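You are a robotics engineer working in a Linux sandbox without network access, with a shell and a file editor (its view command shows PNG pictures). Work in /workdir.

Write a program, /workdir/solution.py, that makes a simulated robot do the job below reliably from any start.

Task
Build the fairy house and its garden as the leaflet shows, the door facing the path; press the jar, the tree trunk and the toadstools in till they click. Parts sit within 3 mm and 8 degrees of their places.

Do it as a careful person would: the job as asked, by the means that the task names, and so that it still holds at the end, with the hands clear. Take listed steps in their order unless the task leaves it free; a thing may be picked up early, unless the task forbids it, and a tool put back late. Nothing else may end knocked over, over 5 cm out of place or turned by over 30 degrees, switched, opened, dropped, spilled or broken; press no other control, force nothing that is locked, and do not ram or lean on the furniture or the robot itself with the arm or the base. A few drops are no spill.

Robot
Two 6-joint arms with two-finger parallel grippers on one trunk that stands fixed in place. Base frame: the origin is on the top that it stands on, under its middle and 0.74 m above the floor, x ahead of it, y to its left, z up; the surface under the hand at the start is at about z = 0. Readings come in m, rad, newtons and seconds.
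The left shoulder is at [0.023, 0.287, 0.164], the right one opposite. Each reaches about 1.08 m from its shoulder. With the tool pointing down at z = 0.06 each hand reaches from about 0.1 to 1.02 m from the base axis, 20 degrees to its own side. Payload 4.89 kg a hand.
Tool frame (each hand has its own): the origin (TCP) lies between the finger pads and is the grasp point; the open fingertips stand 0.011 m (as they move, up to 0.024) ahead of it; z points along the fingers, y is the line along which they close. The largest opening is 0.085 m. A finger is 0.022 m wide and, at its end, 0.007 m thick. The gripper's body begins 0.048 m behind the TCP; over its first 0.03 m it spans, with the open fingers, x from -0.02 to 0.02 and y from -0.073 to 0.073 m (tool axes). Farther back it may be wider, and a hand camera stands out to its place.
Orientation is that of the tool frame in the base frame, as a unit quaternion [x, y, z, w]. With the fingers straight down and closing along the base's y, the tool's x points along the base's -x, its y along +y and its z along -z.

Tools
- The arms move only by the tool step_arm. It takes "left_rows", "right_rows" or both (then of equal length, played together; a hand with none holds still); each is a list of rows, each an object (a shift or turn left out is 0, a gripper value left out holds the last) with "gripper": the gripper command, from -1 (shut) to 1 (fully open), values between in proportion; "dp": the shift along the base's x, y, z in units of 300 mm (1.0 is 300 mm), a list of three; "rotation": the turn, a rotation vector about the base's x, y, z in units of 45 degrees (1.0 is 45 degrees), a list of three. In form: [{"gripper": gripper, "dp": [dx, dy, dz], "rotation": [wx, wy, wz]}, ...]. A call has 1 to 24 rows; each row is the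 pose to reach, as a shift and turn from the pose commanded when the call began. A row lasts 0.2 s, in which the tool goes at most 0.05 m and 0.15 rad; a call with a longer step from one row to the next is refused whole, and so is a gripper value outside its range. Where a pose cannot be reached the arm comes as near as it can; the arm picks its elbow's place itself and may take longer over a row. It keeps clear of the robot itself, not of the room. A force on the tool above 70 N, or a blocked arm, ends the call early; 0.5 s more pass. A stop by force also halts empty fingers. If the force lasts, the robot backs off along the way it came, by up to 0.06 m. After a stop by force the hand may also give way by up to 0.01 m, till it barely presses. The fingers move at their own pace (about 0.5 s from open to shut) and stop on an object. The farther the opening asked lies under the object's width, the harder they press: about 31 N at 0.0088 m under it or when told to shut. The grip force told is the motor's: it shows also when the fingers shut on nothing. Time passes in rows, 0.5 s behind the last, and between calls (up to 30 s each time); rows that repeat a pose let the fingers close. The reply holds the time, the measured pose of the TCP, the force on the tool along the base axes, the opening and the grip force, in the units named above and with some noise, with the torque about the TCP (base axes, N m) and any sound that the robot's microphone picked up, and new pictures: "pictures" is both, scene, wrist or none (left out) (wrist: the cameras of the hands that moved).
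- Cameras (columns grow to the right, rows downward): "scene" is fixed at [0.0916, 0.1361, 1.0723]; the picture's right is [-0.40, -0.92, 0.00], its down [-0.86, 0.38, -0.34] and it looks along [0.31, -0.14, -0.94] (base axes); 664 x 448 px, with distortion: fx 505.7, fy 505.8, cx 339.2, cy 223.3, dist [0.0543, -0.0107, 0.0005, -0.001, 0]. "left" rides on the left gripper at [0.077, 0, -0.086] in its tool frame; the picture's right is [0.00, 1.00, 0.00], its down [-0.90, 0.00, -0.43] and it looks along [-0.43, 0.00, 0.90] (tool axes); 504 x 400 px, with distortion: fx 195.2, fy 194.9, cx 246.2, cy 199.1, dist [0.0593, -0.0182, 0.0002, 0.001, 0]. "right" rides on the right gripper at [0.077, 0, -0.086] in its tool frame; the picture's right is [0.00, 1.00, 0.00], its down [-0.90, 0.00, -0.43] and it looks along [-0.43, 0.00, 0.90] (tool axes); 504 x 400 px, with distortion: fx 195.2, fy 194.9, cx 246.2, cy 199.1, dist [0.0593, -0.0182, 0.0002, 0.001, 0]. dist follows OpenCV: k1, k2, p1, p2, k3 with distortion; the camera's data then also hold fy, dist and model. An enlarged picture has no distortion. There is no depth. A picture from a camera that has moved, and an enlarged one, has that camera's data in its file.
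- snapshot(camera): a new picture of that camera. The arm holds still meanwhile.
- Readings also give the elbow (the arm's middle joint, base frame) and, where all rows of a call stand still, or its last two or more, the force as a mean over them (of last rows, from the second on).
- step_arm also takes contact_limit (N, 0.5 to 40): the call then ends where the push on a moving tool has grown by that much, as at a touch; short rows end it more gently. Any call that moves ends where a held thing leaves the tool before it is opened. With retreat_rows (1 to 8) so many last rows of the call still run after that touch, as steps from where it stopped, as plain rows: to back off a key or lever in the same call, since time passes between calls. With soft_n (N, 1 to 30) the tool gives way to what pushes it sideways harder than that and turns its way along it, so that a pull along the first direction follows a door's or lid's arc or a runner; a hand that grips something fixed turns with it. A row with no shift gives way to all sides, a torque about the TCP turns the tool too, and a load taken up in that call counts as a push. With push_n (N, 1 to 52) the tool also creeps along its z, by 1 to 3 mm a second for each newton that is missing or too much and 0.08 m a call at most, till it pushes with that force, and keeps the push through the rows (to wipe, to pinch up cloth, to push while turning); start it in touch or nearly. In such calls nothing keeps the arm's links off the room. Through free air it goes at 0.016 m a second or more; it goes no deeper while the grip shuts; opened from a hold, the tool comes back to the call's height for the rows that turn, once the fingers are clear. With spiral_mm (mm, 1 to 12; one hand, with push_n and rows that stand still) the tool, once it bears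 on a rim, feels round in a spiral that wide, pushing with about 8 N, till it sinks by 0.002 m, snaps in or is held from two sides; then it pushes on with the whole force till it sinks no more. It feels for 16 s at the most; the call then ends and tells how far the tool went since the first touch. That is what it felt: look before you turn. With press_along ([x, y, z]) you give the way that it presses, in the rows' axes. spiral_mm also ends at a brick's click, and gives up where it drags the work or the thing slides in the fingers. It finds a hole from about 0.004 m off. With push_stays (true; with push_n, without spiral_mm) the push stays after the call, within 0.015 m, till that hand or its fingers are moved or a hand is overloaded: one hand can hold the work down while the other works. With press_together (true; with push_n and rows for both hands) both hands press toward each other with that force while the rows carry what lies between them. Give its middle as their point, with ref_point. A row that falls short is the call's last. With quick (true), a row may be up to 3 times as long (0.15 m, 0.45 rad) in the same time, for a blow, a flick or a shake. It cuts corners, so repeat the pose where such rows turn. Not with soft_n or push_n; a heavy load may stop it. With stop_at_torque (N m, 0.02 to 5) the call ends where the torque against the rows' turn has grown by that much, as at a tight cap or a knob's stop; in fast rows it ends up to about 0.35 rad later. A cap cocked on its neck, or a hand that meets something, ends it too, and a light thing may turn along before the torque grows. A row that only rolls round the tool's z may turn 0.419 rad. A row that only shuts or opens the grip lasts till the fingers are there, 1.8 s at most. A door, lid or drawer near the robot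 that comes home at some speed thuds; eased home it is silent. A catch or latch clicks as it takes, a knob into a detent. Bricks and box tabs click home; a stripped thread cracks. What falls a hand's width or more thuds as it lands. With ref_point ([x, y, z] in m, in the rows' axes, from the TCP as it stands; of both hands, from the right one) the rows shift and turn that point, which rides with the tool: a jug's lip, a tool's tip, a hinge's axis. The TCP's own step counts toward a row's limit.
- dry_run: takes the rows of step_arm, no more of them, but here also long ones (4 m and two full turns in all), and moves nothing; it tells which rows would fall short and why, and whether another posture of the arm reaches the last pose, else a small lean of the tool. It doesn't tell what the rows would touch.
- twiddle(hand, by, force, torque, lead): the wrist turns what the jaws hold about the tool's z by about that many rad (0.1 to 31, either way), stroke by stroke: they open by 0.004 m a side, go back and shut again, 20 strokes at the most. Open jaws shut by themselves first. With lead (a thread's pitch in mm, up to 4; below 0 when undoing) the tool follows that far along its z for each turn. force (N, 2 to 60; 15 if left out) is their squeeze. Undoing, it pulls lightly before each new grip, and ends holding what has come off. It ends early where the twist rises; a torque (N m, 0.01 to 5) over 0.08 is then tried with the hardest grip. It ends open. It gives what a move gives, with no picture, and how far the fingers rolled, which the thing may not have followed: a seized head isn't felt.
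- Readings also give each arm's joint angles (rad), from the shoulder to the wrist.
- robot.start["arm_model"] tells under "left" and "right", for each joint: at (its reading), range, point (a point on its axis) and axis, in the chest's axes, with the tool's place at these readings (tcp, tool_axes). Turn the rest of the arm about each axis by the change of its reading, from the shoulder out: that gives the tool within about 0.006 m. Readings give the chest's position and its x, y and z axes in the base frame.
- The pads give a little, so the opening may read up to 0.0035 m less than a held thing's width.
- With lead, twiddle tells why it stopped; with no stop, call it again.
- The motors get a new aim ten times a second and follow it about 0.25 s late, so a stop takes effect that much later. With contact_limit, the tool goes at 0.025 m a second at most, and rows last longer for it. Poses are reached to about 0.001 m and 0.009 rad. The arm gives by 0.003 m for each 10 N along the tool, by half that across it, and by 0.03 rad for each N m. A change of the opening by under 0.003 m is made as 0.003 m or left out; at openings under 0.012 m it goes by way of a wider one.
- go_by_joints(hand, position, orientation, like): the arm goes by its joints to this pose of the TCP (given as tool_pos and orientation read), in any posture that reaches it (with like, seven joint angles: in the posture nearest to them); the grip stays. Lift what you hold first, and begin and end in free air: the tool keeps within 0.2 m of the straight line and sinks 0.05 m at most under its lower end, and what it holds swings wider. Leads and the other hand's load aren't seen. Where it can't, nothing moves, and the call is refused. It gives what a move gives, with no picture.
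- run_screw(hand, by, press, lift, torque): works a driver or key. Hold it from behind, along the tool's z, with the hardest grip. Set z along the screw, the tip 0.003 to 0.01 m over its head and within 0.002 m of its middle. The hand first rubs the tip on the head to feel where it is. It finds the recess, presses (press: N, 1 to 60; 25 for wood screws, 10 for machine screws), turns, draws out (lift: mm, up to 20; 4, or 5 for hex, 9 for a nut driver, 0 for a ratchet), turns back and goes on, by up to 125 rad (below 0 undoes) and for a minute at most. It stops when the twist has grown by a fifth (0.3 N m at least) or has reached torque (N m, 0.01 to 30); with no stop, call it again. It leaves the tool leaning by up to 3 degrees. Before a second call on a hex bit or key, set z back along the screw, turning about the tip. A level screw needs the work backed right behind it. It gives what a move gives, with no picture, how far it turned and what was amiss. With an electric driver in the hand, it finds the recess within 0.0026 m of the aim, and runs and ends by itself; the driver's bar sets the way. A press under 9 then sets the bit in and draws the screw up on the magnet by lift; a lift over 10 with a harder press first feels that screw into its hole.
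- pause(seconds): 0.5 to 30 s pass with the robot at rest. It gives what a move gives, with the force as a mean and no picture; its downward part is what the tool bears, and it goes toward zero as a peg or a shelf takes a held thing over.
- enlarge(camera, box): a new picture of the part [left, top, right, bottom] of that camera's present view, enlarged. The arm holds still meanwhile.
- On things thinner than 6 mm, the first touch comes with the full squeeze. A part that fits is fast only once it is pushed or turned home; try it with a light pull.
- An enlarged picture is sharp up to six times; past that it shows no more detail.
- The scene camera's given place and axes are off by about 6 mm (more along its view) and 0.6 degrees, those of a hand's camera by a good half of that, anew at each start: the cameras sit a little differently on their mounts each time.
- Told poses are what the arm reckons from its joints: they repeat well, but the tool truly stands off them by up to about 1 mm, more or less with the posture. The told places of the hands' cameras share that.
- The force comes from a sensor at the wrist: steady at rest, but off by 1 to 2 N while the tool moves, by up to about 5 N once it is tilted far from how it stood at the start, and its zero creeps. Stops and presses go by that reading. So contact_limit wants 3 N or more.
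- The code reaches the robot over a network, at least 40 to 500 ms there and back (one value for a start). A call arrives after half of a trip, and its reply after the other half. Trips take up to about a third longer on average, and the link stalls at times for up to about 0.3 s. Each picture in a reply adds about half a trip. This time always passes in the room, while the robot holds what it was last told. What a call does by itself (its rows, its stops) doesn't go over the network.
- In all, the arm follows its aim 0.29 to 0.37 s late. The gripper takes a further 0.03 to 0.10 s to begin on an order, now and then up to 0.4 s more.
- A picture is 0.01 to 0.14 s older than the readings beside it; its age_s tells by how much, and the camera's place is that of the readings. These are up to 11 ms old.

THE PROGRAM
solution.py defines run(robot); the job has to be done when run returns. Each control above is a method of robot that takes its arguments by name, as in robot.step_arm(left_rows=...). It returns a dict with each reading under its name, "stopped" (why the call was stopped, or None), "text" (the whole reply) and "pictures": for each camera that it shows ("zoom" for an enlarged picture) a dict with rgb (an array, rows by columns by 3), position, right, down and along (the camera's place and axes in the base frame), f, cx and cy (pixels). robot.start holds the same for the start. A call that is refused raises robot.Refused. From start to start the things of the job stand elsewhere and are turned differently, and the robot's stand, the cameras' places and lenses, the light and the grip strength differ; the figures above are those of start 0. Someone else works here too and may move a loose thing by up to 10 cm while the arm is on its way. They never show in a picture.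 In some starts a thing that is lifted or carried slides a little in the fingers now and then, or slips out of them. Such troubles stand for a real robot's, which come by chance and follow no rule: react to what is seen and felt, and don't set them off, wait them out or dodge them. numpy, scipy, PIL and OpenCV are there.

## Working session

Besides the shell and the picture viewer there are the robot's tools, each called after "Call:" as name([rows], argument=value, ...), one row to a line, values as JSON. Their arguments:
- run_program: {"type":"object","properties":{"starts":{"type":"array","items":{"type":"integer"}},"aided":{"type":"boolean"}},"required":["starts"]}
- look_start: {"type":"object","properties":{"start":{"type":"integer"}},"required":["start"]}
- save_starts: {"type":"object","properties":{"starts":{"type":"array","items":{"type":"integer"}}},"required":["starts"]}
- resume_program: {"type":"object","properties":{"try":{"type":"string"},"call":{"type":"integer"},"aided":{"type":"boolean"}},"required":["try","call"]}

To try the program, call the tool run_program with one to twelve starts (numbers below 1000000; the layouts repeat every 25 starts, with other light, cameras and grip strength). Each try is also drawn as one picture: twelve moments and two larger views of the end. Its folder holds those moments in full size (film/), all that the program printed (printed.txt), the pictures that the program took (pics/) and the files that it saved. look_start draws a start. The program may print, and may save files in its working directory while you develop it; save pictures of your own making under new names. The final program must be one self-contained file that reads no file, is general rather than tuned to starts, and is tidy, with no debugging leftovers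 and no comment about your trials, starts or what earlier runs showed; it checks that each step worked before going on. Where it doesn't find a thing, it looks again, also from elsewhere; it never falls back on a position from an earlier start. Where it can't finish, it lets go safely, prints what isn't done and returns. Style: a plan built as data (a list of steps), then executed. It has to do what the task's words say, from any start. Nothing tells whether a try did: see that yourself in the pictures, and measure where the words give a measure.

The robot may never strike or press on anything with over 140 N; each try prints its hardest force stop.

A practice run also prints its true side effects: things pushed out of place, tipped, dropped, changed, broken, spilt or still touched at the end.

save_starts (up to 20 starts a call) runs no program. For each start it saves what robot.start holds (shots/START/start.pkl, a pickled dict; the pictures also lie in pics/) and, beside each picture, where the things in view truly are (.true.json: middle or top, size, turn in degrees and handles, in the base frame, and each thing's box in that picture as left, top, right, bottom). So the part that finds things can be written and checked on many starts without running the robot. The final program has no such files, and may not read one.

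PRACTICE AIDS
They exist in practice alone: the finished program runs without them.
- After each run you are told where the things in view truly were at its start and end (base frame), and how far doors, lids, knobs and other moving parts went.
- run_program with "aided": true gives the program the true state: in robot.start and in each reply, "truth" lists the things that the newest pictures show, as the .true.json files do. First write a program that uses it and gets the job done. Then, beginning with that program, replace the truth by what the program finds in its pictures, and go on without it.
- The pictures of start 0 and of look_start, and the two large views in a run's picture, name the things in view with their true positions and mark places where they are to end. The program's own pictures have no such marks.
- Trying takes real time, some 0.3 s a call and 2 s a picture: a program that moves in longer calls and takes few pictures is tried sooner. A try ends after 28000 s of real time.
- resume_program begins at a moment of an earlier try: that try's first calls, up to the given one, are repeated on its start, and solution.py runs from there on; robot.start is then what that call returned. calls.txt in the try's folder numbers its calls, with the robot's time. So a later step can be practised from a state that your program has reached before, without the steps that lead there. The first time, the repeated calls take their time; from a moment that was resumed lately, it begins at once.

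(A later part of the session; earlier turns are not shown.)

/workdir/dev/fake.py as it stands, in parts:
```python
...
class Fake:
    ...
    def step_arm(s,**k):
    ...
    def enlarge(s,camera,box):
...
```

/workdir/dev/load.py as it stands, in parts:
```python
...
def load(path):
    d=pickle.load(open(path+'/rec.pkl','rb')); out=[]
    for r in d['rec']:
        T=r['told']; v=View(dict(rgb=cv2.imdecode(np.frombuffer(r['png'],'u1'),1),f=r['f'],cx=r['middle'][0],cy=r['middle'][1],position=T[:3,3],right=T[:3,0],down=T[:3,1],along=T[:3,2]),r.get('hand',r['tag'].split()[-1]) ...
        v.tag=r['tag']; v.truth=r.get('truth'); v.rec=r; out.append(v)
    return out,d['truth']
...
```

```bash
cd /workdir; cat > dev/s40.py <<'EOF'
import pickle,sys,glob,numpy as np
SE={'small electric candle':[(0,30,47)],'cottage jar':[(0,30,61)],'toadstool':[(-58,-22,32),(58,-22,32),(78,53,32)],'tree trunk':[(-86,54,47)],'tree crown':[(-86,54,81)],'little bird':[(-86,55,106)],'spotted roof':[(0,30,117)],'chimney pot':[(0,30,146)],'picket fence':[(-72,-68,33),(72,-68,33),(-107,-14,33),(107,-14,33)],'garden arch':[(0,-68,46)]}
for d in sorted(glob.glob('../runs/%s_start*'%sys.argv[1])):
    R=pickle.load(open(d+'/rec.pkl','rb'))['rec']
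    T={}
    for r in R[-3:]:
        for t in r['truth'] or []: T[t['name'],round(t['centre'][0],2),round(t['centre'][1],2)]=t
    S=[t for t in T.values() if t['name']=='garden slab'][0]; a=np.radians(S['yaw']); M=np.array([[np.cos(a),np.sin(a)],[-np.sin(a),np.cos(a)]])
    out=[]
    for t in T.values():
        if t['name'] in SE:
            p=M@(np.array(t['centre'][:2])-S['centre'][:2])*1000
            s=min(SE[t['name']],key=lambda s:np.hypot(*(p-s[:2]))); e=np.hypot(*(p-s[:2]))
            if e>0.9 or t['tilt']>1 or t['name'] in('cottage jar','little bird'): out.append('%s %s t%s'%(t['name'].split()[-1],(p-s[:2]).round(1).tolist(),t['tilt'])+(' y%.0f'%((t['yaw']-S['yaw']+180)%360-180) if t['name'] in('cottage jar','little bird') else ''))
    print(d[-8:],S['centre'],S['yaw'],'; '.join(out))
EOF
cd dev; python3 s40.py 024; grep -v hunch ../runs/024_start26/log.txt | sed -n '/BUILT tree trunk/,/BUILT bird/p' | cut -c1-200; grep -n "70\b" ../runs/024_start26/log.txt | grep -i force | cut -c1-250
```

```text
_start26 [0.297, 0.136, 0.016] -5.0 crown [-1.1, 0.6] t0; bird [-0.2, 0.7] t0 y0; fence [0.1, 1.0] t0; jar [-0.6, 0.1] t0 y1; toadstool [-0.4, 1.0] t0
_start28 [0.395, 0.1, 0.016] -90.0 candle [0.0, 1.0] t0; roof [-1.0, -1.0] t0; pot [-2.0, -1.0] t0; crown [-1.0, 1.0] t1; bird [-1.0, 2.0] t1 y0; jar [0.0, -1.0] t0 y-2
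_start31 [0.393, 0.175, 0.016] -91.0 roof [-0.5, 1.0] t0; pot [-0.5, 1.0] t0; crown [1.0, 1.5] t0; bird [1.0, 1.5] t0 y-1; fence [0.2, 1.1] t0; jar [0.5, 0.0] t0 y-1; trunk [1.0, 1.5] t0; toadstool [1.1, -0.6] t1; toadstool [0.4, 1.0] t0
_start32 [0.417, 0.137, 0.016] 95.0 pot [0.7, 1.1] t0; crown [-0.7, -1.2] t0; bird [-0.6, -1.2] t0 y1; fence [0.3, 1.6] t0; jar [-0.4, 0.1] t0 y0; toadstool [-1.0, 0.5] t1; toadstool [-0.6, 0.9] t0
_start35 [0.345, -0.05, 0.016] -90.0 roof [-1.0, 0.0] t0; pot [-1.0, 0.0] t0; bird [-1.0, 0.0] t0 y1; jar [0.0, 0.0] t0 y3
_start41 [0.276, 0.004, 0.016] -93.0 roof [-0.5, -1.0] t0; pot [-0.5, -1.0] t0; crown [-0.9, -1.5] t0; bird [-0.9, -1.5] t0 y-3; fence [0.6, 0.7] t0; fence [0.5, -0.8] t0; fence [-0.3, -1.6] t0; jar [-0.6, 0.0] t0 y1; trunk [-0.9, -1.5] t0; toadstool [0.1, -1.1] t0
_start42 [0.363, 0.052, 0.016] -79.0 crown [1.0, 1.2] t0; bird [1.2, 1.2] t0 y0; fence [-0.8, -0.8] t0; jar [0.6, -0.6] t0 y0; toadstool [0.4, -1.0] t0
_start43 [0.328, -0.046, 0.016] -89.0 roof [-0.5, 1.0] t0; pot [-1.5, 1.0] t0; crown [-0.0, 1.5] t1; bird [-0.0, 2.5] t1 y3; fence [0.8, 0.7] t0; fence [-0.2, 1.1] t0; arch [0.8, 1.0] t0; jar [-0.5, 0.0] t0 y4; toadstool [-0.4, 1.0] t1
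_start47 [0.446, 0.105, 0.016] -89.0 bird [-0.0, 0.5] t0 y0; fence [-0.2, 0.9] t0; jar [-0.5, 0.0] t0 y1
_start48 [0.396, 0.026, 0.016] 180.0 candle [-0.0, -1.0] t0; roof [-0.0, -1.0] t0; pot [-1.0, -1.0] t0; crown [-1.0, -0.0] t0; bird [-1.0, -1.0] t0 y0; fence [0.0, -1.0] t0; fence [0.0, -1.0] t0; fence [-1.0, -0.0] t0; jar [-0.0, 0.0] t0 y3; toadstool [0.0, -1.0] t0; toadstool [-0.0, -1.0] t1
_start49 [0.345, -0.05, 0.016] -90.0 candle [-1.0, 0.0] t0; roof [-1.0, -1.0] t0; pot [-1.0, -1.0] t0; bird [0.0, 0.0] t0 y0; jar [0.0, 0.0] t0 y1
_start77 [0.345, 0.0, 0.016] -90.0 roof [-1.0, 0.0] t0; pot [-1.0, 0.0] t0; crown [-1.0, 0.0] t0; bird [-1.0, 0.0] t0 y0; jar [0.0, 0.0] t0 y-5
 429.4 BUILT tree trunk [0.8, 0.3, 0.1] 0.0 cpu 91
 435.4 examine tree crown pic 68 0.85 [227.7, 461.1, 37.0] tilt 0 dir 38 yaw -4 True | err [0.7, 0.1, 0.0] true tilt 0 yaw 86.0
 435.4 PLAN tree crown #268 left cost 0.8 w 43 open 57/57 lean 23/22 to [216.0, 196.7, 81.0] tilt 0 dir 69 yaw -35 SEAT
 440.4 track tree crown pic 69 sup 0.82 moved [0.3, 0.4, 0.0] | err [1.1, 0.5, 0.1] true tilt 0 yaw 86.0
 445.5   lower short 0.0
 447.3   holding 42.9 31 N
 452.6 in_hand tree crown pic 70 sup 0.78 foot moved [0.6, 0.4, 3.2] rot 2 belief | err [0.4, -0.3, 0.1]  seen | err [0.5, 0.8, 3.3] true tilt 1 yaw 55.0
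 452.6   ! track the tree trunk is not where it was
 462.0   lower short 0.8
 465.0   ! transfer the tree trunk is not where it was
 479.2 check_slab sup 0.87 [297.7, 136.7, 16.0] tilt 0 dir 103 yaw -5 | err [0.7, 0.7, -0.0] true tilt 0 yaw -5.0
 494.7 examine tree crown pic 79 0.85 [227.8, 462.9, 37.5] tilt 0 dir 38 yaw -7 True | err [0.8, 0.9, 0.5] true tilt 0 yaw 85.0
 494.7 PLAN tree crown #305 left cost 0.9 w 43 open 57/57 lean 23/22 to [216.4, 197.6, 81.0] tilt 0 dir 103 yaw -50 SEAT
 500.2 track tree crown pic 80 sup 0.99 moved [0.3, -1.0, 0.0] | err [1.1, -0.1, 0.6] true tilt 0 yaw 85.0
 505.3   lower short -0.2
 507.1   holding 42.9 30 N
 512.5 in_hand tree crown pic 81 sup 0.82 foot moved [0.0, 1.0, 2.0] rot 1 belief | err [0.4, -0.3, -0.2]  seen | err [0.4, 1.0, 1.8] true tilt 1 yaw 42.0
 512.5   ! track the tree trunk is not where it was
 522.0    #321 {'contact_limit': 4.5} [233.4, 459.6, 51.5] [-0.2, -0.7, -0.4] 0.0429  in row 11 (left hand): touch; the commanded pose now lies on the row's line, as far along as []
 522.0   lower short 0.9
 525.0   ! transfer the tree trunk is not where it was
 540.8 check_slab sup 0.90 [297.5, 136.8, 16.0] tilt 0 dir 170 yaw -5 | err [0.5, 0.8, -0.0] true tilt 0 yaw -5.0
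 557.3 examine tree crown pic 90 0.76 [228.2, 464.8, 37.3] tilt 0 dir -39 yaw -18 True | err [0.2, 0.8, 0.3] true tilt 0 yaw 84.0
 557.3 PLAN tree crown #342 left cost 0.8 w 43 open 57/57 lean 23/22 to [216.2, 197.7, 81.0] tilt 0 dir 170 yaw -50 SEAT
 562.9 track tree crown pic 91 sup 0.88 moved [0.7, -0.3, 0.0] | err [0.9, 0.5, 0.3] true tilt 0 yaw 84.0
 568.0   lower short 0.2
 569.8   holding 42.9 30 N
 575.1 in_hand tree crown pic 92 sup 0.76 foot moved [0.1, 0.9, 2.6] rot 2 belief | err [1.0, -1.3, -0.2]  seen | err [0.7, 0.2, 2.4] true tilt 1 yaw 52.0
 575.1   ! track the tree trunk is not where it was
 584.4    #358 {'contact_limit': 4.5} [234.8, 465.1, 51.6] [0.6, -1.0, 0.2] 0.0429  in row 10 (left hand): touch; the commanded pose now lies on the row's line, as far along as []
 584.4   lower short 0.7
 587.4   ! transfer the tree trunk is not where it was
 601.3 check_slab sup 0.92 [297.6, 136.7, 16.0] tilt 0 dir 156 yaw -5 | err [0.6, 0.7, -0.0] true tilt 0 yaw -5.0
 620.5 examine tree crown pic 101 0.84 [228.5, 467.0, 37.2] tilt 0 dir 21 yaw -14 True | err [0.5, 1.0, 0.2] true tilt 0 yaw 83.0
 620.5 PLAN tree crown #381 left cost 1.1 w 43 open 57/57 lean 23/23 to [216.4, 197.6, 81.0] tilt 0 dir 156 yaw -125 SEAT
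 626.6 track tree crown pic 102 sup 0.78 moved [0.5, -1.3, 0.0] | err [1.0, -0.3, 0.2] true tilt 0 yaw 83.0
 631.9   lower short -0.3
 633.7   holding 42.5 31 N
 640.3 in_hand tree crown pic 103 sup 0.81 foot moved [1.0, 1.6, -0.2] rot 0 belief | err [-0.1, -1.0, -0.0]  seen | err [0.8, 0.5, -0.2] true tilt 0 yaw -28.0
 640.3 track tree trunk pic 104 sup 0.97 moved [-0.5, -0.4, 0.0] | err [0.8, 0.5, -0.4] true tilt 1 yaw 51.0
 645.2    #394 {'contact_limit': 4.5} [214.3, 193.2, 93.0] [-1.9, -1.0, -0.3] 0.0425  in row 13 (left hand): touch; the commanded pose now lies on the row's line, as far along as []
 645.2   lower short 1.7
 653.7 examine tree crown pic 106 0.67 [218.4, 198.1, 81.5] tilt 0 dir 16 yaw -126 True | err [0.4, 0.1, 0.5] true tilt 2 yaw -28.0
 666.2 check_slab sup 0.91 [297.5, 136.5, 16.0] tilt 0 dir 142 yaw -5 | err [0.5, 0.5, -0.0] true tilt 0 yaw -5.0
 666.2 ADJUST tree crown #408 left cost 0.1 w 43 open 57/57 lean 0/0 to [216.1, 197.4, 81.0] tilt 0 dir 142 yaw -125 
 671.2 track tree crown pic 110 sup 0.67 moved [0.3, 0.4, 0.0] | err [0.7, 0.4, 0.5] true tilt 2 yaw -28.0
 676.0   lower short 0.7
 677.8   holding 42.5 31 N
 687.7 examine tree crown pic 112 0.67 [216.8, 198.2, 81.3] tilt 0 dir 147 yaw -126 True | err [1.8, 0.2, 0.3] true tilt 1 yaw -27.0
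 687.7 BUILT tree crown [0.7, 0.9, 0.3] 0.0 cpu 109
 693.2 examine bird pic 114 0.90 [254.3, 406.5, 24.1] tilt 0 dir 137 yaw -94 True | err [0.3, 1.5, 0.1] true tilt 0 yaw -94.0
 693.2 PLAN bird #426 left cost 1.6 w 16 open 30/30 lean 15/15 to [216.2, 198.0, 106.0] tilt 0 dir 142 yaw -5 SEAT
 701.5 track bird pic 115 sup 0.98 moved [0.5, -0.6, 0.0] | err [0.7, 0.9, 0.1] true tilt 0 yaw -94.0
 706.4   lower short -0.3
 707.5   holding 15.9 31 N
 713.9 in_hand bird pic 116 sup 0.88 foot moved [0.2, 0.2, -0.4] rot 1 belief | err [0.5, 0.0, -0.2]  seen | err [0.8, 0.4, -0.5] true tilt 0 yaw -5.0
 713.9 track tree crown pic 117 sup 0.74 moved [-1.5, 0.1, 0.0] | err [0.4, 0.4, 0.4] true tilt 1 yaw -27.0
 718.8   lower short 1.2
 727.4 examine bird pic 119 0.82 [216.5, 198.6, 107.0] tilt 0 dir 143 yaw -5 True | err [0.5, -0.4, 1.0] true tilt 0 yaw -5.0
 727.4 BUILT bird [0.3, 0.7, 1.0] 0.1 cpu 117
75: 231.8    #124 {} [252.8, 106.3, 49.5] [-3.8, -2.1, 7.5] 0.0252  in row 1 (right hand): the force on the tool passed its limit at 70 N (the readings are from []
```

```bash
cd /workdir/dev; sed -n 62,82p ../runs/024_start26/log.txt | cut -c1-330; cat s17.py; python3 s17.py 024_start26 70,81,92,103
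```

```text
 174.4   lower short 2.0
 179.1   press 40 4.0: 97.8 97.7/-1,0,6 97.6/-2,1,12 97.5/-1,2,20 96.0/-4,3,22 SNAP 96.0/-1,1,2 drift [0.1, 0.1]
 191.9 examine jar pic 33 0.52 [299.1, 166.9, 61.8] tilt 0 dir -41 yaw -4 True | err [0.1, 0.9, 0.8] true tilt 0 yaw -4.0
 191.9 BUILT jar [-0.5, 0.8, 0.8] 0.4 cpu 71
 202.8 examine yellow toadstool pic 35 0.86 [267.3, -281.1, 9.9] tilt 72 dir 178 yaw -94 True | err [0.3, -0.1, -0.1] true tilt 73 yaw -44.0
 202.8 PLAN yellow toadstool #106 right cost 5.5 w 26 open 40/40 lean 3/75 to [237.6, 119.0, 35.1] tilt 0 dir 63 yaw -140 SEAT
 208.1 track yellow toadstool pic 36 sup 0.92 moved [0.5, -0.0, 0.0] | err [0.8, -0.2, -0.1] true tilt 73 yaw -44.0
 212.8   lower short -0.2
 214.2   holding 25.5 31 N
 220.2 in_hand yellow toadstool pic 37 sup 0.89 foot moved [1.7, -2.2, 1.3] rot 1 belief | err [0.5, -0.0, -1.6]  seen | err [2.4, -1.9, -0.3] true tilt 1 yaw -52.0
 220.2 track slab pic 38 sup 0.35 moved [0.0, 0.0, 0.0] | err [0.2, 0.2, -0.0] true tilt 0 yaw -5.0
 227.7    #120 {'contact_limit': 4.5} [251.5, 106.6, 52.9] [-3.6, -0.3, 0.6] 0.0255  in row 10 (right hand): touch; the commanded pose now lies on the row's line, as far along a []
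 227.7   lower short 6.9
 231.8    #124 {} [252.8, 106.3, 49.5] [-3.8, -2.1, 7.5] 0.0252  in row 1 (right hand): the force on the tool passed its limit at 70 N (the readings are from []
 231.8   press 40 5.9: 52.9 52.0/-1,-0,3 51.0/3,-0,3 50.7/3,-1,7 49.5/0,-2,4 drift [1.3, -0.3]
 241.5 examine yellow toadstool pic 40 0.81 [239.0, 119.6, 37.8] tilt 0 dir -8 yaw -139 True | err [1.0, 0.6, -0.2] true tilt 3 yaw -57.0
 249.3 check_slab sup 0.81 [297.4, 136.0, 16.0] tilt 0 dir 69 yaw -5 | err [0.4, -0.0, -0.0] true tilt 0 yaw -5.0
 249.3 PRESS yellow toadstool
 257.3   lower short 1.4
 262.0   press 40 12.0: 83.2 82.0/-1,0,7 81.5/-1,-0,11 80.6/-1,-1,15 77.0/-3,-0,12 SNAP 77.0/-2,-1,5 drift [-0.5, 0.2]
 269.1 examine yellow toadstool pic 45 0.86 [238.1, 119.2, 32.9] tilt 0 dir 13 yaw -144 True | err [0.1, 0.2, 0.9] true tilt 1 yaw -57.0
import sys,pickle,cv2,numpy as np
def pics(spec,out='a.png',cols=4,scale=.7):
    ims=[]
    for run,idx in spec:
        R=pickle.load(open(f'/workdir/runs/{run}/rec.pkl','rb'))['rec']
        for i in idx:
            im=cv2.imdecode(np.frombuffer(R[i-1]['png'],np.uint8),1)[...,::-1].copy(); im=cv2.resize(im,None,fx=scale,fy=scale,interpolation=cv2.INTER_AREA)
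            cv2.putText(im,f"{run[4:]} {i} {R[i-1]['tag'][:18]}",(3,12),0,.42,(0,0,255),1); ims.append(im)
    H=max(i.shape[0] for i in ims);W=max(i.shape[1] for i in ims)
    ims=[np.pad(i,((0,H-i.shape[0]),(0,W-i.shape[1]),(0,0))) for i in ims]
    while len(ims)%cols: ims.append(ims[0]*0)
    cv2.imwrite('/workdir/dev/'+out,np.vstack([np.hstack(ims[i:i+cols]) for i in range(0,len(ims),cols)]))
if __name__=='__main__':
    a=sys.argv[1:]; pics([(a[i],list(map(int,a[i+1].split(',')))) for i in range(0,len(a),2)])
```

```bash
cd /workdir/runs; for d in 024_start*; do echo "== $d"; grep -E "ADJUST|PRESS|SHOVE|  ! |PLAN|inspect" $d/log.txt | grep -v "SEAT$" | cut -c1-150; done
```

```text
== 024_start26
 249.3 PRESS yellow toadstool
 452.6   ! track the tree trunk is not where it was
 465.0   ! transfer the tree trunk is not where it was
 512.5   ! track the tree trunk is not where it was
 525.0   ! transfer the tree trunk is not where it was
 575.1   ! track the tree trunk is not where it was
 587.4   ! transfer the tree trunk is not where it was
 666.2 ADJUST tree crown #408 left cost 0.1 w 43 open 57/57 lean 0/0 to [216.1, 197.4, 81.0] tilt 0 dir 142 yaw -125 
1076.0 inspect []
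== 024_start28
 177.6 PLAN jar #73 left cost 3.0 w 58 open 72/72 lean 45/45 to [195.0, 40.0, 39.0] tilt 0 dir 0 yaw -60 
 283.4 ADJUST jar #130 left cost 0.0 w 58 open 72/72 lean 0/0 to [424.5, 101.1, 61.0] tilt 0 dir -16 yaw -90 
 383.7 PLAN front red toadstool #185 right cost 1.4 w 26 open 36/40 lean 18/24 to [345.0, 11.1, 31.9] tilt 73 dir 60 yaw 149 
 478.6 PLAN back red toadstool #239 right cost 1.5 w 42 open 52/56 lean 0/0 to [555.0, -243.9, 10.3] tilt 71 dir -105 yaw -15 
 773.2   ! transfer stopped in row 4 (left hand): the held thing left the tool; the commanded pose is now the measured one
1200.7 inspect []
== 024_start31
 210.4 PLAN jar #93 left cost 3.0 w 58 open 72/72 lean 30/60 to [225.0, 129.8, 39.0] tilt 0 dir 0 yaw 120 
 233.6   ! transfer stopped in row 3 (left hand): the held thing left the tool; the commanded pose is now the measured one
 279.3 PLAN jar #126 left cost 3.1 w 58 open 72/72 lean 30/60 to [180.0, 54.3, 39.0] tilt 0 dir 0 yaw 120 
 385.6 PLAN yellow toadstool #186 right cost 1.2 w 42 open 56/56 lean 0/0 to [450.0, 84.3, 31.9] tilt 72 dir -63 yaw 24 
 579.5 PLAN back red toadstool #294 left cost 1.7 w 14 open 28/28 lean 0/0 to [450.0, 84.3, 43.2] tilt 180 dir -129 yaw 1 
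 641.4 PLAN back red toadstool #318 left cost 4.2 w 26 open 40/40 lean 45/62 to [240.0, 204.3, 9.9] tilt 73 dir 90 yaw 133 
1290.0 inspect []
== 024_start32
 235.0 PLAN jar #104 left cost 2.8 w 58 open 72/72 lean 30/60 to [180.0, 76.7, 39.0] tilt 0 dir 0 yaw 120 
 407.9 PLAN front red toadstool #196 right cost 1.3 w 42 open 56/56 lean 0/0 to [405.0, -43.3, 27.9] tilt 73 dir -35 yaw 54 
 529.0 PLAN back red toadstool #255 right cost 1.7 w 26 open 34/40 lean 18/17 to [405.0, -43.3, 27.9] tilt 73 dir 30 yaw 120 
1173.5 inspect []
== 024_start35
 121.3   ! track the candle is not where it was
 121.3   ! pick_up the candle is not where it was
 121.3   ! transfer the candle is not where it was
 195.7 PLAN jar #95 left cost 3.0 w 58 open 72/72 lean 31/60 to [180.0, 10.8, 39.0] tilt 0 dir 0 yaw -60 
 249.0 PLAN jar #125 left cost 0.2 w 58 open 72/72 lean 8/8 to [195.0, 40.8, 39.0] tilt 0 dir 0 yaw 0 
 329.5 ADJUST jar #175 left cost 0.0 w 58 open 72/72 lean 0/0 to [374.7, -49.3, 61.0] tilt 0 dir 28 yaw -90 
 474.1 PRESS yellow toadstool
 502.5 PLAN front red toadstool #278 right cost 3.0 w 24 open 32/38 lean 0/0 to [345.0, -139.9, 37.7] tilt 107 dir -25 yaw 65 
 601.4 PLAN back red toadstool #332 right cost 5.4 w 12 open 18/26 lean 17/17 to [360.0, -379.9, 28.2] tilt 71 dir 141 yaw -128 
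 769.6 PLAN bird #441 left cost 2.5 w 12 open 26/26 lean 17/17 to [330.0, 145.1, 35.0] tilt 0 dir 45 yaw 114 
1196.1 inspect []
== 024_start41
 190.2 PLAN jar #70 left cost 1.3 w 78 open 85/85 lean 0/0 to [450.0, 289.1, 29.5] tilt 91 dir -97 yaw -7 
 233.6 PLAN jar #87 left cost 3.3 w 58 open 72/72 lean 22/68 to [240.0, -55.9, 61.0] tilt 0 dir 0 yaw -30 
 377.2 PLAN yellow toadstool #156 right cost 1.4 w 42 open 52/56 lean 0/0 to [285.0, -85.9, 32.0] tilt 72 dir -6 yaw 85 
 494.7 PLAN front red toadstool #211 right cost 3.2 w 26 open 34/40 lean 10/24 to [315.0, -85.9, 31.9] tilt 73 dir 60 yaw 151 
 793.2 ADJUST tree crown #365 left cost 0.0 w 43 open 57/57 lean 0/0 to [332.7, 87.9, 81.0] tilt 0 dir 166 yaw -17 
1350.5 inspect []
== 024_start42
 153.2   ! track the candle is not where it was
 153.2   ! pick_up the candle is not where it was
 153.2   ! transfer the candle is not where it was
 293.9 PLAN yellow toadstool #145 right cost 1.1 w 42 open 56/56 lean 0/0 to [510.0, -293.0, 9.9] tilt 72 dir 37 yaw 128 
 984.2 inspect []
== 024_start43
 217.3 PLAN jar #96 left cost 2.6 w 58 open 72/72 lean 44/45 to [180.0, -136.0, 39.0] tilt 0 dir 0 yaw 180 
 324.2 PLAN yellow toadstool #155 right cost 12.9 w 22 open 28/36 lean 0/0 to [330.0, -136.0, 32.1] tilt 72 dir 42 yaw 132 
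 341.7   ! pick_up the fingers closed to 17 mm on the yellow toadstool, which is not as planned
 341.7   ! transfer the fingers closed to 17 mm on the yellow toadstool, which is not as planned
 375.4 PLAN yellow toadstool #182 right cost 4.6 w 42 open 48/56 lean 17/17 to [285.0, -135.2, 32.1] tilt 72 dir 57 yaw 147 
 518.9 PLAN back red toadstool #276 right cost 2.2 w 42 open 50/56 lean 0/0 to [390.0, -135.2, 31.9] tilt 73 dir 0 yaw 90 
 708.2 ADJUST tree crown #392 left cost 0.0 w 43 open 57/57 lean 0/0 to [382.0, 43.0, 81.0] tilt 0 dir -74 yaw -29 
 743.6 ADJUST tree crown #412 left cost 0.0 w 43 open 57/57 lean 0/0 to [381.7, 43.0, 81.0] tilt 0 dir -83 yaw -29 
 818.7 ADJUST bird #456 left cost 0.6 w 16 open 30/30 lean 0/0 to [382.2, 43.1, 106.0] tilt 0 dir -91 yaw -89 
 856.5 ADJUST bird #477 left cost 0.6 w 16 open 30/30 lean 0/0 to [382.4, 43.0, 106.0] tilt 0 dir -93 yaw -89 
 934.5 PLAN chimney pot #524 left cost 3.3 w 24 open 38/38 lean 34/34 to [330.0, 285.8, 25.7] tilt 88 dir 68 yaw 158 
1286.8 inspect ['tree crown']
1306.6 ADJUST tree crown #744 right cost 0.1 w 43 open 57/57 lean 7/0 to [381.2, 40.9, 81.0] tilt 0 dir -106 yaw -29 
== 024_start47
 131.8   ! track the candle is not where it was
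 131.8   ! pick_up the candle is not where it was
 131.8   ! transfer the candle is not where it was
 216.1 PLAN jar #106 left cost 2.9 w 58 open 72/72 lean 31/60 to [555.0, 419.7, 39.0] tilt 0 dir 0 yaw 150 
 374.4 PLAN front red toadstool #199 right cost 2.3 w 42 open 52/56 lean 0/0 to [390.0, 14.7, 31.9] tilt 72 dir -37 yaw 54 
 469.6 PLAN back red toadstool #254 right cost 7.5 w 24 open 30/38 lean 17/17 to [285.0, 29.7, 10.5] tilt 71 dir -128 yaw -39 
1142.8 inspect []
== 024_start48
 169.4 PLAN jar #74 left cost 4.4 w 58 open 72/72 lean 8/82 to [555.0, 250.9, 39.0] tilt 0 dir 0 yaw 180 
 350.4 PLAN front red toadstool #183 right cost 0.6 w 26 open 36/40 lean 17/9 to [465.0, -109.1, 9.9] tilt 73 dir 30 yaw 117 
1003.6 inspect []
== 024_start49
 155.5 PLAN jar #73 left cost 3.2 w 58 open 72/72 lean 33/60 to [315.0, -110.1, 61.0] tilt 0 dir 0 yaw -30 
 329.4 PLAN front red toadstool #177 right cost 4.1 w 42 open 48/56 lean 0/0 to [285.0, -140.1, 32.7] tilt 70 dir -151 yaw -60 
 412.7 PLAN back red toadstool #228 right cost 2.3 w 42 open 50/56 lean 0/0 to [360.0, -245.1, 27.8] tilt 73 dir 124 yaw -147 
 547.1 PLAN back red toadstool #296 right cost 2.8 w 14 open 24/28 lean 17/17 to [390.0, -140.1, 42.4] tilt 146 dir 45 yaw 128 
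 608.1 PLAN back red toadstool #316 right cost 0.6 w 26 open 40/40 lean 10/10 to [360.0, -245.1, 38.4] tilt 145 dir 56 yaw 132 
 669.5 PLAN back red toadstool #337 right cost 1.8 w 26 open 40/40 lean 33/40 to [390.0, -140.1, 31.8] tilt 73 dir 60 yaw 156 
1183.5 inspect []
== 024_start77
 172.0 PLAN jar #75 left cost 2.8 w 58 open 72/72 lean 45/45 to [180.0, 104.8, 29.0] tilt 90 dir 150 yaw 179 
 222.6 PLAN jar #96 left cost 3.7 w 58 open 72/72 lean 15/75 to [180.0, 59.8, 39.0] tilt 0 dir 0 yaw -150 
 327.7 ADJUST jar #157 left cost 0.0 w 58 open 72/72 lean 0/0 to [374.9, 0.0, 61.0] tilt 0 dir -32 yaw -90 
 466.2 PLAN back red toadstool #245 right cost 1.5 w 42 open 52/56 lean 0/0 to [390.0, -90.0, 32.0] tilt 72 dir -6 yaw 83 
 655.0 PLAN bird #355 left cost 4.1 w 22 open 36/36 lean 51/51 to [240.0, 195.0, 26.6] tilt 107 dir 15 yaw -142 
 708.0 PLAN bird #374 left cost 3.2 w 14 open 28/28 lean 3/26 to [300.0, 195.0, 25.9] tilt 84 dir 30 yaw -32 
 741.7 PLAN bird #391 left cost 3.1 w 14 open 28/28 lean 0/26 to [300.0, 240.0, 25.9] tilt 84 dir 60 yaw -8 
1207.5 inspect []
```

```bash
cd /workdir/runs; grep -H "passed its limit" */log.txt | cut -c1-220; sed -n 120,128p 024_start26/calls.txt | cut -c1-600; ls 024_start26
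```

```text
015_start13/log.txt: 430.8    #240 {} [456.4, -50.1, 33.0] [-0.9, -0.1, 3.1] 0.0327  in row 1 (right hand): the force on the tool passed its limit at 70 N (the readings are from []
016_start21/log.txt: 746.4    #324 {} [375.6, 115.6, 77.1] [0.2, 0.6, 0.7] 0.0  in row 1 (right hand): the force on the tool passed its limit at 70 N (the readings are from ['heard: snap']
024_start26/log.txt: 231.8    #124 {} [252.8, 106.3, 49.5] [-3.8, -2.1, 7.5] 0.0252  in row 1 (right hand): the force on the tool passed its limit at 70 N (the readings are from []
120 227.7 s step_arm
121 228.6 s step_arm
122 229.7 s step_arm
123 230.6 s step_arm
124 231.8 s step_arm
125 232.9 s step_arm
126 235.7 s step_arm
127 238.2 s step_arm
128 239.6 s step_arm
calls.txt
film
film.png
log.txt
pics
printed.txt
rec.pkl
solution.py
```

View /workdir/dev/a.png

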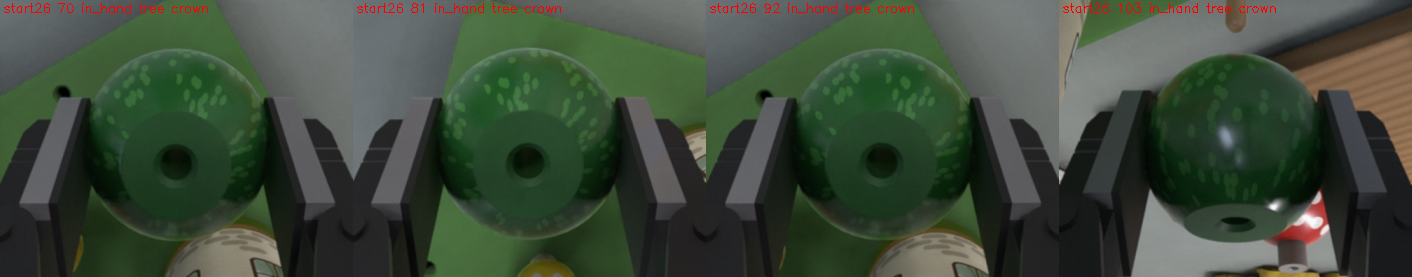

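```bash
cd /workdir/runs; for d in 024_start*; do awk -v d=$d '/PLAN/{p=$0} /  press/{ if (p ~ /toadstool/) {match(p,/lean [0-9]+\/[0-9]+/); l=substr(p,RSTART,RLENGTH); match(p,/, [0-9.]+\] tilt/); print substr(d,10), l, substr(p,RSTART+2,4), $0}} /PRESS/{p="toadstool lean 0/0 , 0.0] tilt"}' $d/log.txt; done | cut -c1-200
```

```text
26 lean 3/75 35.1  231.8   press 40 5.9: 52.9 52.0/-1,-0,3 51.0/3,-0,3 50.7/3,-1,7 49.5/0,-2,4 drift [1.3, -0.3]
26 lean 0/0 0.0]  262.0   press 40 12.0: 83.2 82.0/-1,0,7 81.5/-1,-0,11 80.6/-1,-1,15 77.0/-3,-0,12 SNAP 77.0/-2,-1,5 drift [-0.5, 0.2]
26 lean 0/0 32.1  306.6   press 9 10.1: 69.5 69.1/-2,-1,4 67.3/-1,-1,5 65.6/-0,-1,5 64.6/-1,-1,8 64.2/0,0,10 64.2/-2,0,1 drift [0.3, 0.1]
26 lean 0/0 32.1  311.5   press 40 7.8: 64.2 64.2/-1,-1,5 64.1/-2,-2,10 59.9/-1,0,6 SNAP 59.9/-2,1,9 59.9/0,1,0 drift [-0.3, 0.1]
26 lean 34/37 32.1  365.5   press 9 10.8: 66.6 66.2/-2,-1,4 64.1/-2,-0,5 62.5/-2,-1,6 61.6/-2,-1,8 61.0/-0,-1,10 61.0/-3,0,1 drift [0.3, 0.1]
26 lean 34/37 32.1  370.2   press 40 8.2: 61.0 61.0/-2,-0,6 60.6/-2,-1,12 56.7/-2,-1,8 SNAP 56.7/-1,-1,10 56.8/-0,0,1 drift [-0.2, -0.1]
28 lean 34/37 32.1  360.0   press 9 7.6: 63.6 63.3/-0,-0,2 62.7/-0,-0,5 61.7/-1,-1,8 61.3/-0,-1,10 62.1/0,0,-1 drift [-0.1, 0.1]
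28 lean 34/37 32.1  365.8   press 40 9.1: 62.1 62.1/-0,-1,4 61.4/-0,-1,9 60.7/-1,-1,11 57.2/0,-1,9 SNAP 57.2/3,-0,0 drift [0.1, 0.0]
28 lean 27/45 32.1  452.3   press 9 8.2: 62.8 62.3/1,0,2 60.9/1,-0,7 59.9/1,-1,10 60.6/1,-0,0 drift [-0.2, 0.1]
28 lean 27/45 32.1  458.1   press 40 9.0: 60.6 60.6/-0,-1,7 59.6/0,-1,10 55.8/0,-1,7 SNAP 55.6/0,-1,10 55.7/1,0,2 drift [-0.1, 0.0]
28 lean 34/37 32.1  562.8   press 9 10.9: 66.6 65.9/2,-1,4 63.6/2,-2,5 61.9/0,-1,5 61.4/1,-2,8 60.6/-0,-4,10 60.7/1,-0,1 drift [0.7, -0.6]
28 lean 34/37 32.1  568.6   press 40 8.0: 60.7 60.7/-0,-1,5 60.3/-1,-2,11 56.2/0,-1,8 SNAP 56.2/-0,-2,10 56.2/1,-0,1 drift [0.1, -0.2]
31 lean 33/37 32.2  471.4   press 9 10.8: 66.7 65.2/0,2,3 63.8/-0,1,5 61.8/-0,1,7 61.3/-1,1,9 60.6/-2,1,11 60.7/1,0,2 drift [0.1, -0.1]
31 lean 33/37 32.2  475.7   press 40 7.8: 60.7 60.8/-1,1,7 58.4/0,0,7 56.5/-1,1,9 SNAP 56.6/1,-0,1 drift [0.1, 0.2]
31 lean 34/37 32.2  529.2   press 9 15.1: 70.9 70.9/0,0,5 70.8/-0,-0,10 70.6/0,0,1 drift [-0.2, -0.3]
31 lean 34/37 32.2  539.5   press 17 8.7: 64.5 64.4/-0,-0,5 64.0/-1,-1,11 63.7/-1,-1,15 63.4/-1,-1,17 63.2/-0,1,20 63.3/1,2,1 drift [0.3, 0.4]
31 lean 34/37 32.2  552.9   press 9 8.8: 67.3 66.8/1,-2,5 65.0/-0,-1,6 64.5/-1,-1,9 64.5/-0,0,1 drift [-0.1, -0.1]
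31 lean 34/37 32.2  559.7   press 40 9.0: 64.5 64.5/1,-2,5 64.1/-1,-2,11 63.6/-2,-2,15 62.5/-1,0,19 58.3/-1,-1,14 SNAP 58.6/0,0,1 drift [-0.3, -0.7]
31 lean 5/67 35.2  713.8   press 9 5.5: 60.2 58.6/-0,-1,3 57.1/-1,0,8 56.6/-1,1,10 56.6/1,2,2 drift [-0.1, -0.4]
31 lean 5/67 35.2  718.2   press 40 4.9: 56.6 56.6/-0,1,8 54.3/-0,1,8 52.5/1,0,11 SNAP 52.5/1,-0,1 drift [0.4, -0.1]
32 lean 34/38 32.1  381.6   press 9 7.9: 64.0 64.3/-0,0,3 63.0/-1,0,7 62.3/-1,-0,9 62.0/-1,-0,10 62.6/0,1,0 drift [0.1, 0.0]
32 lean 34/38 32.1  388.5   press 40 9.5: 62.6 62.8/-0,0,5 62.3/-1,-1,9 61.4/-2,-1,12 57.8/-1,-1,9 SNAP 57.7/-2,-1,10 57.8/0,0,-1 drift [0.0, 0.2]
32 lean 34/38 32.1  498.2   press 9 10.1: 66.1 65.4/-3,-1,5 63.6/-0,-2,6 61.7/-1,0,7 61.3/-2,-0,9 60.4/-2,0,11 60.5/-2,-1,3 drift [0.3, 0.1]
32 lean 34/38 32.1  504.0   press 40 7.5: 60.5 60.5/-2,-0,7 57.5/-1,-1,7 SNAP 56.5/-2,-0,8 56.3/-3,-0,13 56.4/0,-0,2 drift [-0.4, -0.1]
32 lean 32/38 32.1  609.5   press 9 11.4: 67.8 67.4/-2,2,5 64.1/-1,1,4 63.2/-1,1,7 62.4/-2,1,10 62.5/1,3,1 drift [-0.5, -0.3]
32 lean 32/38 32.1  615.3   press 40 9.1: 62.5 62.5/-2,3,7 61.6/-2,1,13 57.9/-1,0,8 SNAP 57.8/-2,1,12 57.9/-1,2,2 drift [-0.2, 0.1]
35 lean 27/45 32.1  443.9   press 9 12.7: 67.0 66.9/-1,-2,7 66.9/-2,-1,13 66.9/-0,-1,1 drift [0.1, 0.0]
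35 lean 27/45 32.1  457.4   press 40 9.3: 60.6 60.6/-1,-2,7 60.4/-2,-2,16 60.0/-1,-1,20 58.4/-2,1,22 55.4/-2,1,22 53.1/-0,1,21 50.1/-1,1,22 50.1/1,-1,1 drift [-0.4, -0.4]
35 lean 0/0 0.0]  488.9   press 40 12.0: 82.3 82.2/-0,-1,7 81.3/-0,-1,13 81.1/-0,-1,17 80.5/-0,-1,22 76.6/-1,-3,19 SNAP 77.1/0,-1,4 drift [0.3, -1.1]
35 lean 34/37 32.1  581.4   press 9 10.2: 66.6 65.5/0,-0,3 64.4/-0,-1,5 62.7/-0,-1,6 61.6/-0,-1,9 61.1/-1,1,10 61.4/3,1,1 drift [-0.5, -0.3]
35 lean 34/37 32.1  586.1   press 40 8.0: 61.4 61.4/0,-0,6 60.8/-1,-1,12 57.2/0,-1,7 SNAP 57.1/-1,1,12 57.1/4,1,0 drift [0.0, 0.3]
35 lean 12/60 32.1  662.1   press 9 10.8: 61.4 60.0/0,1,2 57.5/-0,1,3 56.5/-1,1,8 55.4/-2,1,11 55.5/-0,1,1 drift [-0.2, 0.0]
35 lean 12/60 32.1  665.9   press 40 7.9: 55.5 55.5/-2,1,8 51.6/-1,1,6 SNAP 51.4/-2,1,13 51.4/-0,4,2 drift [0.3, -0.2]
41 lean 35/38 32.2  463.2   press 9 7.7: 63.7 62.6/0,-1,3 61.9/-0,0,6 60.8/0,1,10 61.5/0,-0,-0 drift [0.1, 0.2]
41 lean 35/38 32.2  469.9   press 40 8.5: 61.5 61.7/-1,1,5 60.6/-0,1,11 56.5/0,0,7 SNAP 56.4/0,1,11 56.5/1,-0,0 drift [0.3, 0.0]
41 lean 5/67 32.2  581.0   press 9 7.2: 56.1 55.1/-0,-0,4 53.8/-1,-0,8 53.0/-1,-0,11 53.8/-3,0,1 drift [0.3, 0.2]
41 lean 5/67 32.2  586.2   press 40 7.9: 53.8 53.6/-2,-1,9 49.9/-0,-0,6 SNAP 48.8/-1,0,10 48.9/-0,1,1 drift [-0.2, -0.2]
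41 lean 34/38 32.2  651.0   press 9 10.5: 66.7 66.7/-2,3,4 63.4/-0,1,3 62.2/-1,1,7 61.7/-1,-0,9 61.1/-1,-0,11 61.5/-0,4,0 drift [-0.2, -0.1]
41 lean 34/38 32.2  657.6   press 40 8.3: 61.5 61.5/-1,3,4 61.0/-2,1,11 57.4/-0,1,8 SNAP 57.4/-1,1,10 57.5/0,4,-1 drift [0.0, -0.1]
42 lean 35/37 32.1  365.6   press 9 12.2: 67.8 67.8/-0,-1,5 67.6/-0,-1,11 67.7/0,0,1 drift [0.2, 0.2]
42 lean 35/37 32.1  376.4   press 40 7.9: 60.5 60.5/0,-1,5 60.1/-1,-2,10 56.2/1,-0,6 SNAP 56.1/-0,-2,11 56.2/1,1,1 drift [0.0, 0.2]
42 lean 0/0 32.1  420.8   press 9 8.9: 68.7 67.8/-0,-0,4 65.5/2,-1,5 64.8/-1,-1,8 64.3/1,-1,10 64.3/1,-2,1 drift [0.4, 0.7]
42 lean 0/0 32.1  426.1   press 40 7.5: 64.3 64.3/-0,-1,6 63.5/-0,-0,12 59.7/1,-1,9 SNAP 59.7/1,-2,11 59.7/3,0,0 drift [0.1, 0.1]
42 lean 4/68 32.1  473.4   press 9 8.6: 57.3 55.1/-1,0,4 54.1/-2,-3,8 53.6/-0,0,10 53.7/0,2,1 drift [0.1, 0.0]
42 lean 4/68 32.1  477.8   press 40 8.0: 53.7 53.3/-2,0,11 49.7/-1,0,7 SNAP 48.8/-2,0,10 48.9/-1,1,5 drift [0.3, -0.2]
43 lean 27/45 32.1  447.2   press 9 12.6: 67.9 66.5/-1,1,2 64.9/-0,1,5 63.0/-0,1,6 62.0/-2,2,9 61.6/-1,1,10 61.7/1,2,1 drift [-0.3, 0.4]
43 lean 27/45 32.1  451.1   press 40 9.4: 61.7 61.7/0,0,6 61.0/0,-1,13 57.8/-1,-2,9 SNAP 57.9/1,0,1 drift [-0.1, -0.1]
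43 lean 0/0 32.1  490.9   press 9 14.6: 69.9 69.9/-1,-2,6 69.9/-1,-0,11 69.9/-0,-0,0 drift [0.1, 0.0]
43 lean 0/0 32.1  500.2   press 17 7.4: 62.7 62.7/-1,-1,6 62.5/-2,-2,14 62.2/-2,-1,18 62.2/1,0,1 drift [0.2, -0.1]
43 lean 0/0 32.1  505.1   press 40 9.9: 62.2 62.2/-1,-1,6 62.2/-1,0,14 62.1/-2,-0,19 57.9/-1,-1,16 SNAP 58.0/0,0,1 drift [0.2, 0.0]
43 lean 27/45 32.1  584.7   press 9 10.7: 65.4 64.0/0,0,2 61.5/-0,-2,4 60.5/-0,0,7 59.6/0,0,10 59.7/1,1,1 drift [0.0, -0.2]
43 lean 27/45 32.1  588.6   press 40 8.0: 59.7 59.7/0,0,6 56.6/0,0,6 55.5/-0,-0,9 SNAP 55.6/0,0,0 drift [-0.3, 0.0]
47 lean 0/0 32.1  353.1   press 9 7.4: 67.4 67.7/1,-1,5 65.7/-1,-2,5 64.7/-2,-3,8 64.2/-2,-0,10 64.4/2,0,1 drift [-0.6, 0.1]
47 lean 0/0 32.1  359.0   press 40 7.4: 64.4 64.4/0,-1,5 64.3/2,-2,9 60.2/0,-0,6 SNAP 59.8/2,-1,8 59.8/1,1,10 59.8/1,1,1 drift [0.5, 0.0]
47 lean 35/37 32.1  447.2   press 9 9.6: 65.0 64.5/-0,-1,5 62.3/-1,1,6 61.4/-1,-1,9 61.1/-1,0,10 61.2/0,0,1 drift [0.1, 0.2]
47 lean 35/37 32.1  452.3   press 40 8.8: 61.2 61.1/-1,-1,6 60.4/-1,-2,11 56.4/0,1,6 SNAP 56.3/-1,-1,9 56.4/0,-0,1 drift [-0.3, -0.1]
47 lean 34/38 32.1  541.8   press 9 10.3: 66.1 65.6/-1,-1,4 63.3/-2,-1,6 62.2/-2,-1,9 62.2/-4,-1,3 drift [0.1, -0.1]
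47 lean 34/38 32.1  545.8   press 40 9.4: 62.2 62.2/-2,-1,7 61.4/-4,-1,12 57.6/-2,-0,9 SNAP 57.7/-0,0,1 drift [-0.4, -0.3]
48 lean 0/0 32.2  329.7   press 9 6.3: 66.1 66.0/-1,0,3 64.9/-2,-1,6 64.5/-0,0,8 63.8/-1,-1,10 64.8/-1,4,-1 drift [0.0, -0.4]
48 lean 0/0 32.2  335.0   press 40 8.0: 64.8 64.8/-2,1,4 64.0/-2,-0,9 60.0/1,2,5 SNAP 59.7/-0,1,11 59.7/0,2,0 drift [0.2, 0.4]
48 lean 27/45 32.2  415.9   press 9 10.9: 65.3 63.9/0,-2,2 61.6/-0,-0,4 60.6/-0,0,6 59.9/-0,-0,9 59.1/-1,-0,12 59.2/1,1,1 drift [0.3, 0.0]
48 lean 27/45 32.2  421.3   press 40 7.8: 59.2 59.2/0,-0,8 58.9/-1,-1,12 55.3/1,0,9 SNAP 55.3/1,-0,11 55.4/1,1,2 drift [0.0, 0.2]
48 lean 0/0 32.2  467.5   press 9 9.0: 68.3 67.8/-1,0,6 65.5/-1,0,6 64.9/-1,-0,8 64.3/-2,-0,10 64.3/-0,1,1 drift [-0.1, 0.2]
48 lean 0/0 32.2  472.8   press 40 8.0: 64.3 64.3/-2,-0,7 63.6/-2,-2,12 59.6/1,0,9 SNAP 59.5/-2,-2,13 59.5/-0,0,2 drift [-0.1, 0.0]
49 lean 34/38 32.1  310.0   press 9 7.9: 63.9 64.0/0,3,1 62.7/-1,-0,6 62.2/-1,-1,9 61.2/-1,-1,11 62.5/2,2,-0 drift [-0.3, 0.0]
49 lean 34/38 32.1  314.4   press 40 9.5: 62.5 62.5/-0,0,5 61.5/-1,-1,10 57.1/1,1,6 SNAP 57.0/0,-1,10 57.1/1,1,0 drift [0.3, 0.3]
49 lean 19/53 32.1  394.1   press 9 11.1: 63.4 61.9/-1,0,3 59.5/-1,0,3 58.1/0,-2,9 57.1/-1,-1,11 57.2/0,0,1 drift [0.0, 0.0]
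49 lean 19/53 32.1  397.6   press 40 7.9: 57.2 56.9/-2,-0,12 53.4/-1,0,7 SNAP 53.3/1,-0,12 53.3/1,0,1 drift [0.2, -0.1]
49 lean 33/38 32.1  481.5   press 9 12.4: 67.7 67.6/-1,0,7 67.6/-1,2,13 67.7/0,1,1 drift [-0.6, -0.8]
49 lean 33/38 32.1  504.9   press 40 9.6: 61.9 61.9/-3,1,16 61.3/-4,-0,19 58.7/-4,-1,20 56.0/-4,-1,20 53.7/-4,0,20 51.7/-4,1,22 51.5/-0,3,6 drift [-0.6, 0.2]
49 lean 6/68 32.1  735.9   press 9 7.3: 56.1 55.0/-0,-0,3 53.7/-1,-0,8 52.8/-2,0,10 52.9/-0,0,1 drift [-0.1, -0.1]
49 lean 6/68 32.1  739.4   press 40 7.1: 52.9 52.9/-1,-0,10 49.7/-1,0,6 SNAP 48.7/-0,-1,10 48.8/-0,0,1 drift [0.1, 0.3]
77 lean 41/30 32.1  392.7   press 9 10.3: 67.1 66.8/2,-1,4 64.3/1,-1,4 63.3/-0,-1,8 62.9/0,-1,9 62.9/4,0,1 drift [-0.5, 0.1]
77 lean 41/30 32.1  398.1   press 40 9.1: 62.9 62.9/3,-1,6 62.6/0,-2,10 58.2/1,-1,7 SNAP 58.2/0,-1,10 58.2/4,0,0 drift [0.0, -0.3]
77 lean 0/0 32.1  444.5   press 9 10.2: 69.1 68.2/0,-0,2 65.4/-0,-1,4 64.2/-1,-1,7 63.6/1,-0,9 63.3/-1,1,11 63.3/0,1,1 drift [0.2, 0.3]
77 lean 0/0 32.1  449.9   press 40 7.4: 63.3 63.4/-1,-0,6 62.8/-2,-2,12 59.4/2,-1,9 SNAP 59.4/-0,2,11 59.4/1,1,1 drift [0.1, 0.0]
77 lean 27/45 32.1  533.2   press 9 7.6: 62.0 61.7/-0,0,3 60.6/-1,0,6 59.7/-0,0,10 60.7/2,3,-0 drift [-0.2, -0.1]
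77 lean 27/45 32.1  538.7   press 40 9.3: 60.7 60.6/2,0,6 59.3/0,0,11 55.7/0,1,6 SNAP 55.2/-1,1,10 55.2/3,1,1 drift [-0.1, 0.2]
```

```bash
cd /workdir; cat > solution.py <<'EOF'
import numpy as np
def run(robot):
    s=robot.start
    print({k:v for k,v in s.items() if k.startswith('right_')})
    r=robot.enlarge(camera='scene',box=[250,150,520,400])
    r=robot.snapshot(camera='scene')
    r=robot.snapshot(camera='right')
    for i in range(2):
        r=robot.step_arm(right_rows=[{'dp':[0,0,-0.0012/0.3]}]); print([l for l in r['text'].split('\n') if not l.startswith(('left','chest'))])
EOF
```

```text
(no output)
```

Call:
resume_program(try="runs/024_start26", call=123)

```text
start 26: the program ran to its end; ended at 233 s after 5 calls; force stops 1, the hardest at 70 N; side effects: fairy stool2 is still touched; picture: runs/025_start26/film.png
truly, at the start (base frame, m): garden slab middle [0.297, 0.136, 0.016], turned -5.0 degrees; small electric candle middle [0.193, 0.345, 0.037], turned 86.0 degrees; spotted roof middle [0.338, 0.441, 0.043], turned 86.0 degrees; chimney pot middle [0.177, 0.401, 0.022], turned 86.0 degrees; tree crown middle [0.227, 0.461, 0.037], turned 86.0 degrees; little bird middle [0.254, 0.405, 0.024], turned -94.0 degrees; picket fence middle [0.175, -0.068, 0.029], turned -90.0 degrees; picket fence middle [0.175, -0.162, 0.029], turned -90.0 degrees; picket fence middle [0.23, -0.068, 0.029], turned -90.0 degrees; picket fence middle [0.23, -0.162, 0.029], turned -90.0 degrees; garden arch middle [0.35, -0.115, 0.042], turned -90.0 degrees; cottage jar middle [0.344, 0.348, 0.057], turned -59.0 degrees; tree trunk middle [0.282, 0.328, 0.043], turned 86.0 degrees; toadstool middle [0.459, -0.111, 0.01], turned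 15.0 degrees; toadstool middle [0.29, -0.115, 0.028], turned 90.0 degrees; toadstool middle [0.267, -0.281, 0.01], turned -44.0 degrees
truly, at the end (base frame, m): garden slab middle [0.297, 0.136, 0.016], turned -5.0 degrees; small electric candle middle [0.299, 0.166, 0.047], turned 70.0 degrees; spotted roof middle [0.338, 0.441, 0.043], turned 86.0 degrees; chimney pot middle [0.177, 0.401, 0.022], turned 86.0 degrees; tree crown middle [0.227, 0.461, 0.037], turned 86.0 degrees; little bird middle [0.254, 0.405, 0.024], turned -94.0 degrees; picket fence middle [0.23, -0.068, 0.029], turned -90.0 degrees; cottage jar middle [0.299, 0.166, 0.061], turned -4.0 degrees; tree trunk middle [0.282, 0.328, 0.043], turned 86.0 degrees; toadstool middle [0.459, -0.111, 0.01], turned 15.0 degrees; toadstool middle [0.238, 0.119, 0.038], turned -57.0 degrees; garden board middle [0.265, -0.115, 0.009], turned -90.0 degrees; yellow t-shirt middle [0.483, 0.719, 0.032], its own corners (two of the hem, then the upper outer ends) [[0.404, 0.715, 0.001], [0.476, 0.723, 0.001], [0.532, 0.621, 0.001], [0.428, 0.796, 0.001]], the middle of its top edge [0.567, 0.696, 0.005], 21% lying open; house board middle [0.273, 0.399, 0.009], turned -94.0 degrees; fairy house leaflet middle [0.556, 0.166, 0.133], turned -92.0 degrees
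{'right_tool_pos': [0.2524, 0.1063, 0.0505], 'right_orientation': [0.281, 0.748, 0.216, -0.56], 'right_force': [-1.2, -1.6, 10.0], 'right_ft_torque': [-0.48, -0.71, -0.4], 'right_width': 0.0252, 'right_gripper_force': 30.1, 'right_joint angles': [0.534, 0.565, 0.0, 2.016, 1.768, 0.417, 0.705], 'right_elbow': [0.2529, -0.298, 0.5232]}
['t: 232.3', 'right_tool_pos: [0.253, 0.1057, 0.0507]', 'right_orientation: [0.284, 0.751, 0.215, -0.556]', 'right_force: [-2.8, -1.8, 9.1]', 'right_ft_torque: [-0.26, -0.38, -0.32]', 'right_width: 0.0252', 'right_gripper_force: 31.0', 'right_joint angles: [0.532, 0.56, 0.0, 2.025, 1.798, 0.421, 0.731]', 'right_elbow: [0.251, -0.2992, 0.524]', "right joints allow a turn about the tool's z of: [2.269, -3.665]", 'stops so far: 1, the hardest at 70 N', 'stopped in row 1 (right hand): the force on the tool passed its limit at 70 N (the readings are from after the stop); the commanded pose is now the measured one']
['t: 233.3', 'right_tool_pos: [0.253, 0.106, 0.0489]', 'right_orientation: [0.285, 0.751, 0.213, -0.557]', 'right_force: [-2.9, -4.4, 5.5]', 'right_ft_torque: [-0.4, -0.39, -0.25]', 'right_width: 0.0252', 'right_gripper_force: 30.6', 'right_joint angles: [0.534, 0.565, 0.0, 2.021, 1.794, 0.422, 0.73]', 'right_elbow: [0.2519, -0.2981, 0.5229]', "right joints allow a turn about the tool's z of: [2.269, -3.665]", 'stops so far: 1, the hardest at 70 N']
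```

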